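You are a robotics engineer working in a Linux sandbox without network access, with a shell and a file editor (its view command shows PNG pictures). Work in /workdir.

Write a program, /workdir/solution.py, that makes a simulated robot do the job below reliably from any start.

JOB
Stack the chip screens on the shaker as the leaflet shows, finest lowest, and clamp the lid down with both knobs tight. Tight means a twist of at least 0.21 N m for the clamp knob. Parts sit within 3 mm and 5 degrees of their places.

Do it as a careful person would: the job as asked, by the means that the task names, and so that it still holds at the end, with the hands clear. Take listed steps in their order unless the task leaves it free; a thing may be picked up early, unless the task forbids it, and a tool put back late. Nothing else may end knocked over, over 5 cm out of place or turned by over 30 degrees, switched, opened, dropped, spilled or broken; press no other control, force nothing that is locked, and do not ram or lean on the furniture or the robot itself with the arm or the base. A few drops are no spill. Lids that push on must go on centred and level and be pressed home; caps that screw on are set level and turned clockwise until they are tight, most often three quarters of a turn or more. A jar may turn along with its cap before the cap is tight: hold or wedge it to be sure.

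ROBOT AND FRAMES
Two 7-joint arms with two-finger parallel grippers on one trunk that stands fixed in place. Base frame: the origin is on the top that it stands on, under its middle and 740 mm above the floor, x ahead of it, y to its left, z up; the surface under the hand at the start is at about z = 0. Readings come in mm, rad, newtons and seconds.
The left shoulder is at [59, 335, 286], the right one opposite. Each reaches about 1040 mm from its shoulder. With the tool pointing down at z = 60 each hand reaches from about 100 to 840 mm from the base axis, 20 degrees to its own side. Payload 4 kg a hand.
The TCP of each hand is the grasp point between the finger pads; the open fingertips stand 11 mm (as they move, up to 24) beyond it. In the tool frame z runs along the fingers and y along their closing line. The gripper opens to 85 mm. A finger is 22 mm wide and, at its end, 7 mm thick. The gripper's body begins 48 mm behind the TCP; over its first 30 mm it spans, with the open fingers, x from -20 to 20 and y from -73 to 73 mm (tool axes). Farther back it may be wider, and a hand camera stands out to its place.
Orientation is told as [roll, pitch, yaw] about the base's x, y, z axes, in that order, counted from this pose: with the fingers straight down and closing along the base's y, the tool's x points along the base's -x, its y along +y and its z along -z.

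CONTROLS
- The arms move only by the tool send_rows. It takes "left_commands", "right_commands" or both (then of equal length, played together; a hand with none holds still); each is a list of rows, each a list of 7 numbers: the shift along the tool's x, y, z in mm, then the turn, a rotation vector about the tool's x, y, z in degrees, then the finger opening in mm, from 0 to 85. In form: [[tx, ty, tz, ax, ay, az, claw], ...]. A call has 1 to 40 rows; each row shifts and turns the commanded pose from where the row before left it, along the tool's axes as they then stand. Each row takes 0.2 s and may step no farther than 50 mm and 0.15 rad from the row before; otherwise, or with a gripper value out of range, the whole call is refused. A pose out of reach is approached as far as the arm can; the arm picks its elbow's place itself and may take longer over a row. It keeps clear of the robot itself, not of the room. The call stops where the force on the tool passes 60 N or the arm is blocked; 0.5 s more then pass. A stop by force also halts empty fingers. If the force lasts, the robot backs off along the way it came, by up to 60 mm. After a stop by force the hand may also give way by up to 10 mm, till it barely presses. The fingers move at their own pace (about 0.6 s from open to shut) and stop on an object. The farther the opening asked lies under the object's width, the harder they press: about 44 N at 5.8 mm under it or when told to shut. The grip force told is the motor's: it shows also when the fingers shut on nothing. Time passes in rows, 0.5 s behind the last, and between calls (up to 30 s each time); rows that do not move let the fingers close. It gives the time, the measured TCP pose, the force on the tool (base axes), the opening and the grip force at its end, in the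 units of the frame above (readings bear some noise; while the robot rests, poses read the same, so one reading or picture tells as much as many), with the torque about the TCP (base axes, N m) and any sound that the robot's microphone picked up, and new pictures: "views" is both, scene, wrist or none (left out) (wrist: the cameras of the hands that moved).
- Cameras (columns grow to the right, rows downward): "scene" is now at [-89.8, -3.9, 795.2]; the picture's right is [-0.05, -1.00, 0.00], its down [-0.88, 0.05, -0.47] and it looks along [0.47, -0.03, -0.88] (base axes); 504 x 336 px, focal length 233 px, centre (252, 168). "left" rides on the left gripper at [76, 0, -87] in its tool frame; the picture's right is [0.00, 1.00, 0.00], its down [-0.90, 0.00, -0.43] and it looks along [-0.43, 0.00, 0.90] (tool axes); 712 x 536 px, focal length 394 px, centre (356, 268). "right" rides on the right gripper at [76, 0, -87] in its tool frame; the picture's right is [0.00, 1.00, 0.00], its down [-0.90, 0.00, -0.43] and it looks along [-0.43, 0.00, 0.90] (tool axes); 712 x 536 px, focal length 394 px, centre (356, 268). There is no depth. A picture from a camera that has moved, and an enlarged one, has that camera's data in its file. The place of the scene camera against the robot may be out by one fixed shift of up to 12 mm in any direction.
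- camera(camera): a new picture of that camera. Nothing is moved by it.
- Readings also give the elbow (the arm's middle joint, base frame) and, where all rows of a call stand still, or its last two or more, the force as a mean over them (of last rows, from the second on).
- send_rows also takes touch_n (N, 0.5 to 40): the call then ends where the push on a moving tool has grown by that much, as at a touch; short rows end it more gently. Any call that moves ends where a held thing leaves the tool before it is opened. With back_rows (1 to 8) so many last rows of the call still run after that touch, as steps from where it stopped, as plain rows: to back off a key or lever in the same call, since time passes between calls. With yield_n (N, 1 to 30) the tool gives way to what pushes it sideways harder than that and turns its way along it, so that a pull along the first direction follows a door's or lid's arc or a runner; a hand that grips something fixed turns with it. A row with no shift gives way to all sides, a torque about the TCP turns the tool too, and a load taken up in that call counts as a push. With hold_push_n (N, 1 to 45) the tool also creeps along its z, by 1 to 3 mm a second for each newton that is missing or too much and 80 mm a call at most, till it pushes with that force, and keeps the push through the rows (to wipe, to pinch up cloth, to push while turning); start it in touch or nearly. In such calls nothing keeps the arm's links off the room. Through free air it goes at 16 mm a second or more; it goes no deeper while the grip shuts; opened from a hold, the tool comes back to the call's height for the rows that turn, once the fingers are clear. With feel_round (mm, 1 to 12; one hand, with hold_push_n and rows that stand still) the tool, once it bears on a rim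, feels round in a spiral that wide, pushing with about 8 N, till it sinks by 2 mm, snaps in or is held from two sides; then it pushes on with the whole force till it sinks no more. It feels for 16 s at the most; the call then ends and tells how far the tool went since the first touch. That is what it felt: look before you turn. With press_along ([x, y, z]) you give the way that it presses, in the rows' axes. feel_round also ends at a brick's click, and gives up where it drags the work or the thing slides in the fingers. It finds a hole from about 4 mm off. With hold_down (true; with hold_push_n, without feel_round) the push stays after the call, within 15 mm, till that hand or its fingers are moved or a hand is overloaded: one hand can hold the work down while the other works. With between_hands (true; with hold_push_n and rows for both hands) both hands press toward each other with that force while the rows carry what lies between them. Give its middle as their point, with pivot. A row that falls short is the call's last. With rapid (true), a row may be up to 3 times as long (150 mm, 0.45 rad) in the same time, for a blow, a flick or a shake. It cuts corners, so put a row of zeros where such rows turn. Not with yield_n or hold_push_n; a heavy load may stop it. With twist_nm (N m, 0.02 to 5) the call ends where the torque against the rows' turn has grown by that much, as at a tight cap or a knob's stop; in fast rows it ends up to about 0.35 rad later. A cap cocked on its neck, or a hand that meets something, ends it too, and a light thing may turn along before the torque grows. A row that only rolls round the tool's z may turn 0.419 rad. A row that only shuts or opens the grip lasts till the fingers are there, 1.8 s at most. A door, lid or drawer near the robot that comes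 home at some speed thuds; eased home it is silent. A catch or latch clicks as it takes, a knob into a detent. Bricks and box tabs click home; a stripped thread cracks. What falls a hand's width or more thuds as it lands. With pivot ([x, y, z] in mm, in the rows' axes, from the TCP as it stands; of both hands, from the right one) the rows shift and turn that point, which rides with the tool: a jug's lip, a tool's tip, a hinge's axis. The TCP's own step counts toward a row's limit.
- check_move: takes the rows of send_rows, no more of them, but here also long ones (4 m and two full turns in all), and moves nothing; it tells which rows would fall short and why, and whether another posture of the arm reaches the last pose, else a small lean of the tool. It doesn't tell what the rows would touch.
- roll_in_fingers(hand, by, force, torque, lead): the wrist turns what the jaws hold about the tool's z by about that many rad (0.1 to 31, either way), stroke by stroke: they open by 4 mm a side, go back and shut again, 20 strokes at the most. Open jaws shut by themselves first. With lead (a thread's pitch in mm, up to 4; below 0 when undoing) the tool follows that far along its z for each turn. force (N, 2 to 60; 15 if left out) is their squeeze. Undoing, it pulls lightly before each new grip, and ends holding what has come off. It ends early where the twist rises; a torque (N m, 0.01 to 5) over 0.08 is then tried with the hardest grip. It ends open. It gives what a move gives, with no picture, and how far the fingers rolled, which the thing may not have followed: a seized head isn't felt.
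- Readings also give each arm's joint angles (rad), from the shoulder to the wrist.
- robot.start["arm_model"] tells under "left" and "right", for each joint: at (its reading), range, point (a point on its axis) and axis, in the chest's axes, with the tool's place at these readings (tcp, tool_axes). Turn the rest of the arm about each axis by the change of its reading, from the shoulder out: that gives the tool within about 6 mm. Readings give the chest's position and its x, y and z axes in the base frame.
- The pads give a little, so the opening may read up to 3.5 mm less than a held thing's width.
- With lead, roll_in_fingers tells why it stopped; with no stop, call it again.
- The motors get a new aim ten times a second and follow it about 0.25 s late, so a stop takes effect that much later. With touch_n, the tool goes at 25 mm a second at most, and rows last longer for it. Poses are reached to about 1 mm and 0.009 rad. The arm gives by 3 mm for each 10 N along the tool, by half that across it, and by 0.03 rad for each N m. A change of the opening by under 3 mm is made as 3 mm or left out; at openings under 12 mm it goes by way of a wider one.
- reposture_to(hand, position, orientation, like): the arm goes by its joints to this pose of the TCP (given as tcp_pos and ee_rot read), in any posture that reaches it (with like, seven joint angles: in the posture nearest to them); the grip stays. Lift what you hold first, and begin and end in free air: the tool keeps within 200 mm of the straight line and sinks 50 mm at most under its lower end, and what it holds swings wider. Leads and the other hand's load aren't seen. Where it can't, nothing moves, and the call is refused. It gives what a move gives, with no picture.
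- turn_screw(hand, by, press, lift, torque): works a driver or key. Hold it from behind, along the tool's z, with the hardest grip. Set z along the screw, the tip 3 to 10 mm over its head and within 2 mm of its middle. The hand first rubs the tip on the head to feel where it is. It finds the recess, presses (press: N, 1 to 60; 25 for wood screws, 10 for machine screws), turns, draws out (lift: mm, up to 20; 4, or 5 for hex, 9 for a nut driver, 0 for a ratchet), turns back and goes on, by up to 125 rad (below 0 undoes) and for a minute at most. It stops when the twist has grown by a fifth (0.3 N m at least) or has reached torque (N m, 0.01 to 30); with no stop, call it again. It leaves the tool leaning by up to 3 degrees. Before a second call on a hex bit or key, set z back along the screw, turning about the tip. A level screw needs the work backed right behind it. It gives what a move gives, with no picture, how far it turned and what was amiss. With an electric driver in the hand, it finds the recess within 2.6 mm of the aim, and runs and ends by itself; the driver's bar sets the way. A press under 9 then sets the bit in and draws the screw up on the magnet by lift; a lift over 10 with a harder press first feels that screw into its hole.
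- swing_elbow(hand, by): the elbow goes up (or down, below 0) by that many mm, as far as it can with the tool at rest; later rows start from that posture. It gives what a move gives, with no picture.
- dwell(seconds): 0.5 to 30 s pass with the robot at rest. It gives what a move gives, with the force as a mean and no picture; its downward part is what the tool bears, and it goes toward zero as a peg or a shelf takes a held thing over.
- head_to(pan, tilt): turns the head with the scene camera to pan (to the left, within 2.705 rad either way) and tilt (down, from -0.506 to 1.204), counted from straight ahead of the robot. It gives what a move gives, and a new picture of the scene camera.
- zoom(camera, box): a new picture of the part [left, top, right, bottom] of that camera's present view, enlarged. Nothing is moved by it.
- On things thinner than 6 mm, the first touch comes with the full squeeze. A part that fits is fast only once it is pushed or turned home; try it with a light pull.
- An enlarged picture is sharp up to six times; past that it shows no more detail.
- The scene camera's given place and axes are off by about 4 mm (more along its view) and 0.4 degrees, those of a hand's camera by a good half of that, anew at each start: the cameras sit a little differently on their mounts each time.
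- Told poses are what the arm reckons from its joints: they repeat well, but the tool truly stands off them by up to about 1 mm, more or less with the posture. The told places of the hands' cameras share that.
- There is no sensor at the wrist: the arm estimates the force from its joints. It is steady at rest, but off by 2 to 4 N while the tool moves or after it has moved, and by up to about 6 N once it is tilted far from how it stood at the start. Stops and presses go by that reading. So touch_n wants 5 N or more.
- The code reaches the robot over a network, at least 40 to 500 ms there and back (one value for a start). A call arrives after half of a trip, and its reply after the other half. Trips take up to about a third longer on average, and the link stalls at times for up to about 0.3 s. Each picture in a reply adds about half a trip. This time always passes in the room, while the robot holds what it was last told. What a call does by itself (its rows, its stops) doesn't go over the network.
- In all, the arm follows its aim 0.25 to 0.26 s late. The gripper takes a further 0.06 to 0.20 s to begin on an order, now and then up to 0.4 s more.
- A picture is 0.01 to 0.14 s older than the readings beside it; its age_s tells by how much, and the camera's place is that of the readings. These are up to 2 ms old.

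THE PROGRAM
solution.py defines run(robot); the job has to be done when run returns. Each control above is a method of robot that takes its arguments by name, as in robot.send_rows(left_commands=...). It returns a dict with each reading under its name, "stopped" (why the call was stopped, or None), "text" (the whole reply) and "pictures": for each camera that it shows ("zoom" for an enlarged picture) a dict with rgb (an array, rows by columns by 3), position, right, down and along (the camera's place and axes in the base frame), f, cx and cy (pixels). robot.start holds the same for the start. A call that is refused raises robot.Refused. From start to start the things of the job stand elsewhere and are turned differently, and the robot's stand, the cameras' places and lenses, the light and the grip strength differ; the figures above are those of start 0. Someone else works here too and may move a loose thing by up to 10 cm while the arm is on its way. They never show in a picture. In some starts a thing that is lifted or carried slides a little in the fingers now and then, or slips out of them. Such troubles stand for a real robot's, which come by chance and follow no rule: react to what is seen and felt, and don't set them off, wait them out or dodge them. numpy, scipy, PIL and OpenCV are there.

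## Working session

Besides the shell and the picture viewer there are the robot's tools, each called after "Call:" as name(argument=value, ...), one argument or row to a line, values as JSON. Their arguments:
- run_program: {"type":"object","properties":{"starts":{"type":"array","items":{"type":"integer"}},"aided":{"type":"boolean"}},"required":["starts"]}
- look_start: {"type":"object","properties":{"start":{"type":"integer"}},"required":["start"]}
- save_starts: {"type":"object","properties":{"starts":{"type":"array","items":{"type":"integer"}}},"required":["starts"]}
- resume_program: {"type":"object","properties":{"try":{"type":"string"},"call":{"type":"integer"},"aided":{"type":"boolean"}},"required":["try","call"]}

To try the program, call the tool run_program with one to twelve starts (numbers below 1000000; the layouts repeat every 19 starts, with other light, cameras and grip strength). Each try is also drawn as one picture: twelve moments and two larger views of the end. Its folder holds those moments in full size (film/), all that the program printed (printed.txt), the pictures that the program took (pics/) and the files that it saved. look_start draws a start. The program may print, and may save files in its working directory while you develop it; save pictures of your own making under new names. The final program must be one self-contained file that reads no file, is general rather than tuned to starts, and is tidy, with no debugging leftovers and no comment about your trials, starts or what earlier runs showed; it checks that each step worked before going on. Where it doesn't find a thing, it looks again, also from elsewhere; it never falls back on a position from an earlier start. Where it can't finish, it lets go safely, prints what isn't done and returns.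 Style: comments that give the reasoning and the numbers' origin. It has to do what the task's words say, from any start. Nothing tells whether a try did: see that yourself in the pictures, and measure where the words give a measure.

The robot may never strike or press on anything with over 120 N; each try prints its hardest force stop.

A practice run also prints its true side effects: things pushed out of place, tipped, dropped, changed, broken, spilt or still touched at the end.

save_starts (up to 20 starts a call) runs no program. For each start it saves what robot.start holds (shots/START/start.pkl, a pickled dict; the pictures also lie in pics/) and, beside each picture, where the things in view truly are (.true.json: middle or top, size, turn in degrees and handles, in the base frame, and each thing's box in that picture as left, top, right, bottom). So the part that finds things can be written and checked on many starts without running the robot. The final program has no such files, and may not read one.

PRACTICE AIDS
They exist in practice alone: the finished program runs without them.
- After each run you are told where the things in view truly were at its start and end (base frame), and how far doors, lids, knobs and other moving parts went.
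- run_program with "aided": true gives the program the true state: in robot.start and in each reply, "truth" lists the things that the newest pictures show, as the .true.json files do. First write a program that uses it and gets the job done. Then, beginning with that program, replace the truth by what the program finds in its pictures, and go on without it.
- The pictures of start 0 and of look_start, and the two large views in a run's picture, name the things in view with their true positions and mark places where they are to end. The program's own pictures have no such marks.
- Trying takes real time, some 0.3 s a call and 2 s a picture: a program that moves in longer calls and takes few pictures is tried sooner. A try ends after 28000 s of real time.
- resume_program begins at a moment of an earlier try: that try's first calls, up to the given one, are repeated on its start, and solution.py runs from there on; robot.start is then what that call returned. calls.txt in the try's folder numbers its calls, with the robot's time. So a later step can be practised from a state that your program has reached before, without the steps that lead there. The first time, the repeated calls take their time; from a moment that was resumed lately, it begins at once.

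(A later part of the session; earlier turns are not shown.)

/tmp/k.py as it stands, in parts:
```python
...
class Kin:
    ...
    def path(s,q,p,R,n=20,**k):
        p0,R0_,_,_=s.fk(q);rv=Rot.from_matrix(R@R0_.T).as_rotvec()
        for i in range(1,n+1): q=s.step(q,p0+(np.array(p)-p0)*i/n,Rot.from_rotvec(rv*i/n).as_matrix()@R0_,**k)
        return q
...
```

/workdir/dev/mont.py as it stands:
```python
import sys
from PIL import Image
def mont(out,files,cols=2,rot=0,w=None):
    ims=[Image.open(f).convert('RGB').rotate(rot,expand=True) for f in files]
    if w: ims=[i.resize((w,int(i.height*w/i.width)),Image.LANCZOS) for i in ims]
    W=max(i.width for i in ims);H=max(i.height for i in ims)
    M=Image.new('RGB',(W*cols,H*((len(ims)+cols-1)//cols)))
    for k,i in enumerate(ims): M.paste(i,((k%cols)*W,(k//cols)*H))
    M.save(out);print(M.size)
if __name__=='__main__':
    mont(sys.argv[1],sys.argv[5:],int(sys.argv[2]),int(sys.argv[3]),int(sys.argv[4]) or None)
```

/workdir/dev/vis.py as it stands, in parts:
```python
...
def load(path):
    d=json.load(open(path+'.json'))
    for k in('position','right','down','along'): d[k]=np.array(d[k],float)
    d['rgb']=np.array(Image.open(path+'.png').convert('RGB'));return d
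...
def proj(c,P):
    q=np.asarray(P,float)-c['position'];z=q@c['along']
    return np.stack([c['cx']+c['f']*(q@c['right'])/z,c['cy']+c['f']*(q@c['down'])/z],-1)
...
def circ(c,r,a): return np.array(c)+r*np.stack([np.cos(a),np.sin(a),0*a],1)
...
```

View /workdir/pics/a.png

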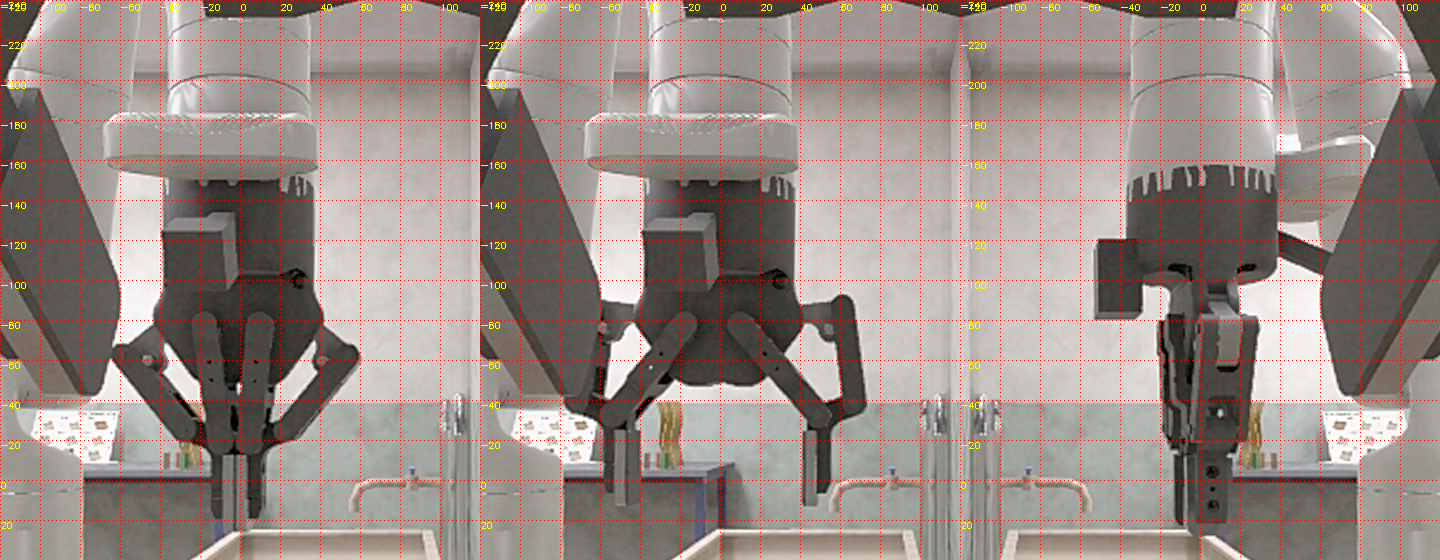

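View /workdir/pics/b.png

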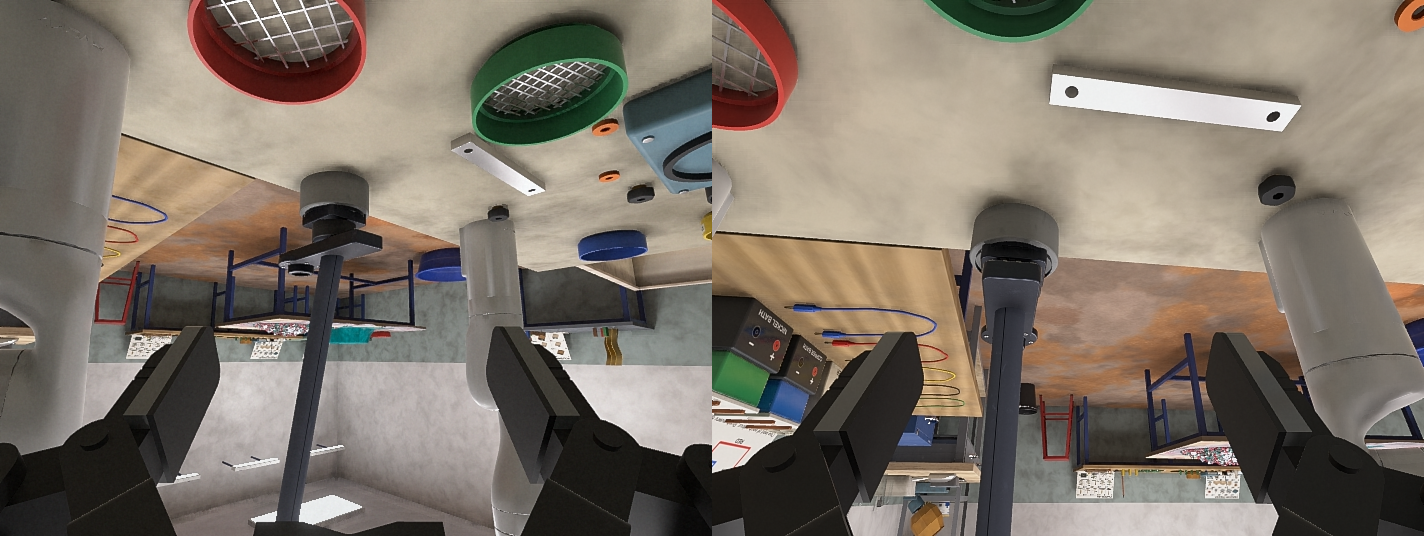

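```bash
cd /workdir; cat > /tmp/c.py <<'EOF'
import sys;sys.path.insert(0,'/workdir/dev')
from vis import *
import pickle,collections
np.set_printoptions(precision=2,suppress=True,linewidth=170)
def table_colour(rgb):
    p=rgb[::4,::4].reshape(-1,3).astype(float)+1;l=np.log(p);warm=l[:,0]-l[:,2];g=l[:,1]-(l[:,0]+l[:,2])/2
    m=(warm>.08)&(warm<.45)&(abs(g)<.08)&(p.mean(1)>70)
    return np.median(p[m],0)
D=collections.defaultdict(list);tabs=[]
for s in range(19):
    st=pickle.load(open(f'shots/{s}/start.pkl','rb'))
    for side in('left','right'):
        c=st['pictures'][side];im=cv2.GaussianBlur(c['rgb'],(0,0),.7);tab=table_colour(im[:300]);tabs.append(tab)
        for t in json.load(open(f'shots/{s}/pics/000_{side}.true.json'))['things']:
            if 'box' not in t or t['name']=='leaflet':continue
            b=t['box']
            if b[1]<3 or b[3]>320 or b[0]<3 or b[2]>709:continue
            n=t['name'];C=np.array(t['centre']);a=np.arange(60)*np.pi/30
            if n=='clamp bar':
                y=np.radians(t['yaw']);P=C+np.linspace(-65,65,60)[:,None]*[np.cos(y),np.sin(y),0]
            elif n=='nylon washer':P=circ(C,8.5,a)
            elif n=='clamp knob':P=circ(C+[0,0,6],11,a)
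            elif n in('catch pan','screen lid'):P=np.vstack([circ(C,35,a),circ(C+[0,0,8],54,a)])
            else:P=circ(C+[0,0,10],58,a)
            uv=proj(c,P).astype(int);px=im[uv[:,1],uv[:,0]].astype(float)+1
            hsv=cv2.cvtColor((px[None]/256).astype(np.float32),cv2.COLOR_RGB2HSV)[0];l=np.log(px/tab)
            h=(hsv[:,0]+40)%360-40
            D[n].append(np.r_[np.percentile(h,[20,80]),np.percentile(hsv[:,1],[20,80]),np.percentile(l.mean(1),[10,90]),np.percentile(l[:,2]-l[:,0],[10,90]),np.percentile(l[:,1]-(l[:,0]+l[:,2])/2,[10,90])])
tabs=np.array(tabs);print('table',tabs.min(0),tabs.max(0),np.percentile(np.log(tabs[:,0]/tabs[:,2]),[0,50,100]))
print('hue20 hue80 sat20 sat80 lum10 lum90 cool10 cool90 green10 green90')
for n,v in D.items():
    v=np.array(v);print(n,len(v));print('  ',v.min(0));print('  ',np.median(v,0));print('  ',v.max(0))
ims=[]
for s in (3,7,9,13,17,18):
    st=pickle.load(open(f'shots/{s}/start.pkl','rb'));c=st['pictures']['right'];im=cv2.GaussianBlur(c['rgb'].astype(np.float32),(0,0),1);l=np.log((im+4)/(table_colour(c['rgb'][:300])+4))
    Image.fromarray(c['rgb']).save(f'/tmp/r{s}.png');Image.fromarray(np.clip(128+400*(l[...,2]-l[...,0]),0,255).astype(np.uint8)).save(f'/tmp/c{s}.png')
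EOF
python3 /tmp/c.py; python3 dev/mont.py pics/a.png 4 0 440 /tmp/r3.png /tmp/c3.png /tmp/r7.png /tmp/c7.png /tmp/r9.png /tmp/c9.png /tmp/r13.png /tmp/c13.png /tmp/r17.png /tmp/c17.png /tmp/r18.png /tmp/c18.png
```

```text
table [125. 121. 107.] [227. 214. 194.] [0.09 0.22 0.41]
hue20 hue80 sat20 sat80 lum10 lum90 cool10 cool90 green10 green90
catch pan 19
   [-30.     0.     0.01   0.03  -1.31  -0.35   0.19   0.25  -0.07  -0.05]
   [210.   229.16   0.04   0.06  -0.82  -0.19   0.23   0.27  -0.06  -0.04]
   [251.6  312.     0.12   0.14  -0.6   -0.07   0.25   0.29  -0.05  -0.03]
nylon washer 57
   [18.3  19.95  0.35  0.48 -1.39 -0.47 -1.8  -1.33 -0.08 -0.04]
   [22.45 23.39  0.69  0.76 -0.42 -0.27 -1.26 -0.92 -0.02  0.07]
   [40.64 42.15  0.83  0.85 -0.09  0.08 -0.51 -0.15  0.11  0.17]
screen lid 18
   [-30.    15.     0.01   0.03  -2.19  -1.36   0.08   0.18  -0.09  -0.04]
   [10.36 30.    0.05  0.08 -1.85 -0.99  0.16  0.21 -0.07 -0.03]
   [240.   300.     0.21   0.26  -1.54  -0.8    0.2    0.27  -0.05  -0.01]
green screen 16
   [ 79.09 126.43   0.22   0.44  -1.44  -0.45   0.05   0.44   0.09   0.53]
   [123.64 137.75   0.33   0.53  -1.16  -0.22   0.22   0.55   0.28   0.64]
   [138.44 141.98   0.44   0.6   -0.6   -0.06   0.35   0.65   0.41   0.71]
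yellow screen 7
   [37.33 38.62  0.59  0.79 -1.   -0.2  -1.78 -0.82  0.23  0.55]
   [42.49 44.44  0.68  0.81 -0.92 -0.09 -1.52 -0.67  0.26  0.58]
   [44.97 47.44  0.72  0.87 -0.78 -0.02 -1.44 -0.64  0.32  0.69]
red screen 6
   [ 2.31  4.56  0.4   0.72 -1.2  -0.54 -1.33 -0.7  -0.57 -0.35]
   [ 3.8   6.17  0.58  0.73 -1.08 -0.36 -1.19 -0.56 -0.56 -0.28]
   [ 4.68  8.11  0.65  0.78 -0.94 -0.19 -1.09 -0.13 -0.51 -0.07]
clamp bar 3
   [ 0.   16.    0.    0.    0.23  0.37  0.12  0.12 -0.05 -0.05]
   [ 14.67 231.43   0.02   0.03   0.37   0.38   0.17   0.18  -0.02  -0.01]
   [222.86 244.     0.2    0.21   0.52   0.53   0.18   0.19  -0.01  -0.01]
clamp knob 15
   [-20.    15.     0.01   0.02  -2.19  -1.    -0.02   0.18  -0.08  -0.05]
   [12.29 25.71  0.07  0.12 -0.88 -0.8   0.16  0.2  -0.06 -0.03]
   [240.   300.     0.2    0.3   -0.75  -0.59   0.21   0.25  -0.04  -0.01]
(1760, 993)
```

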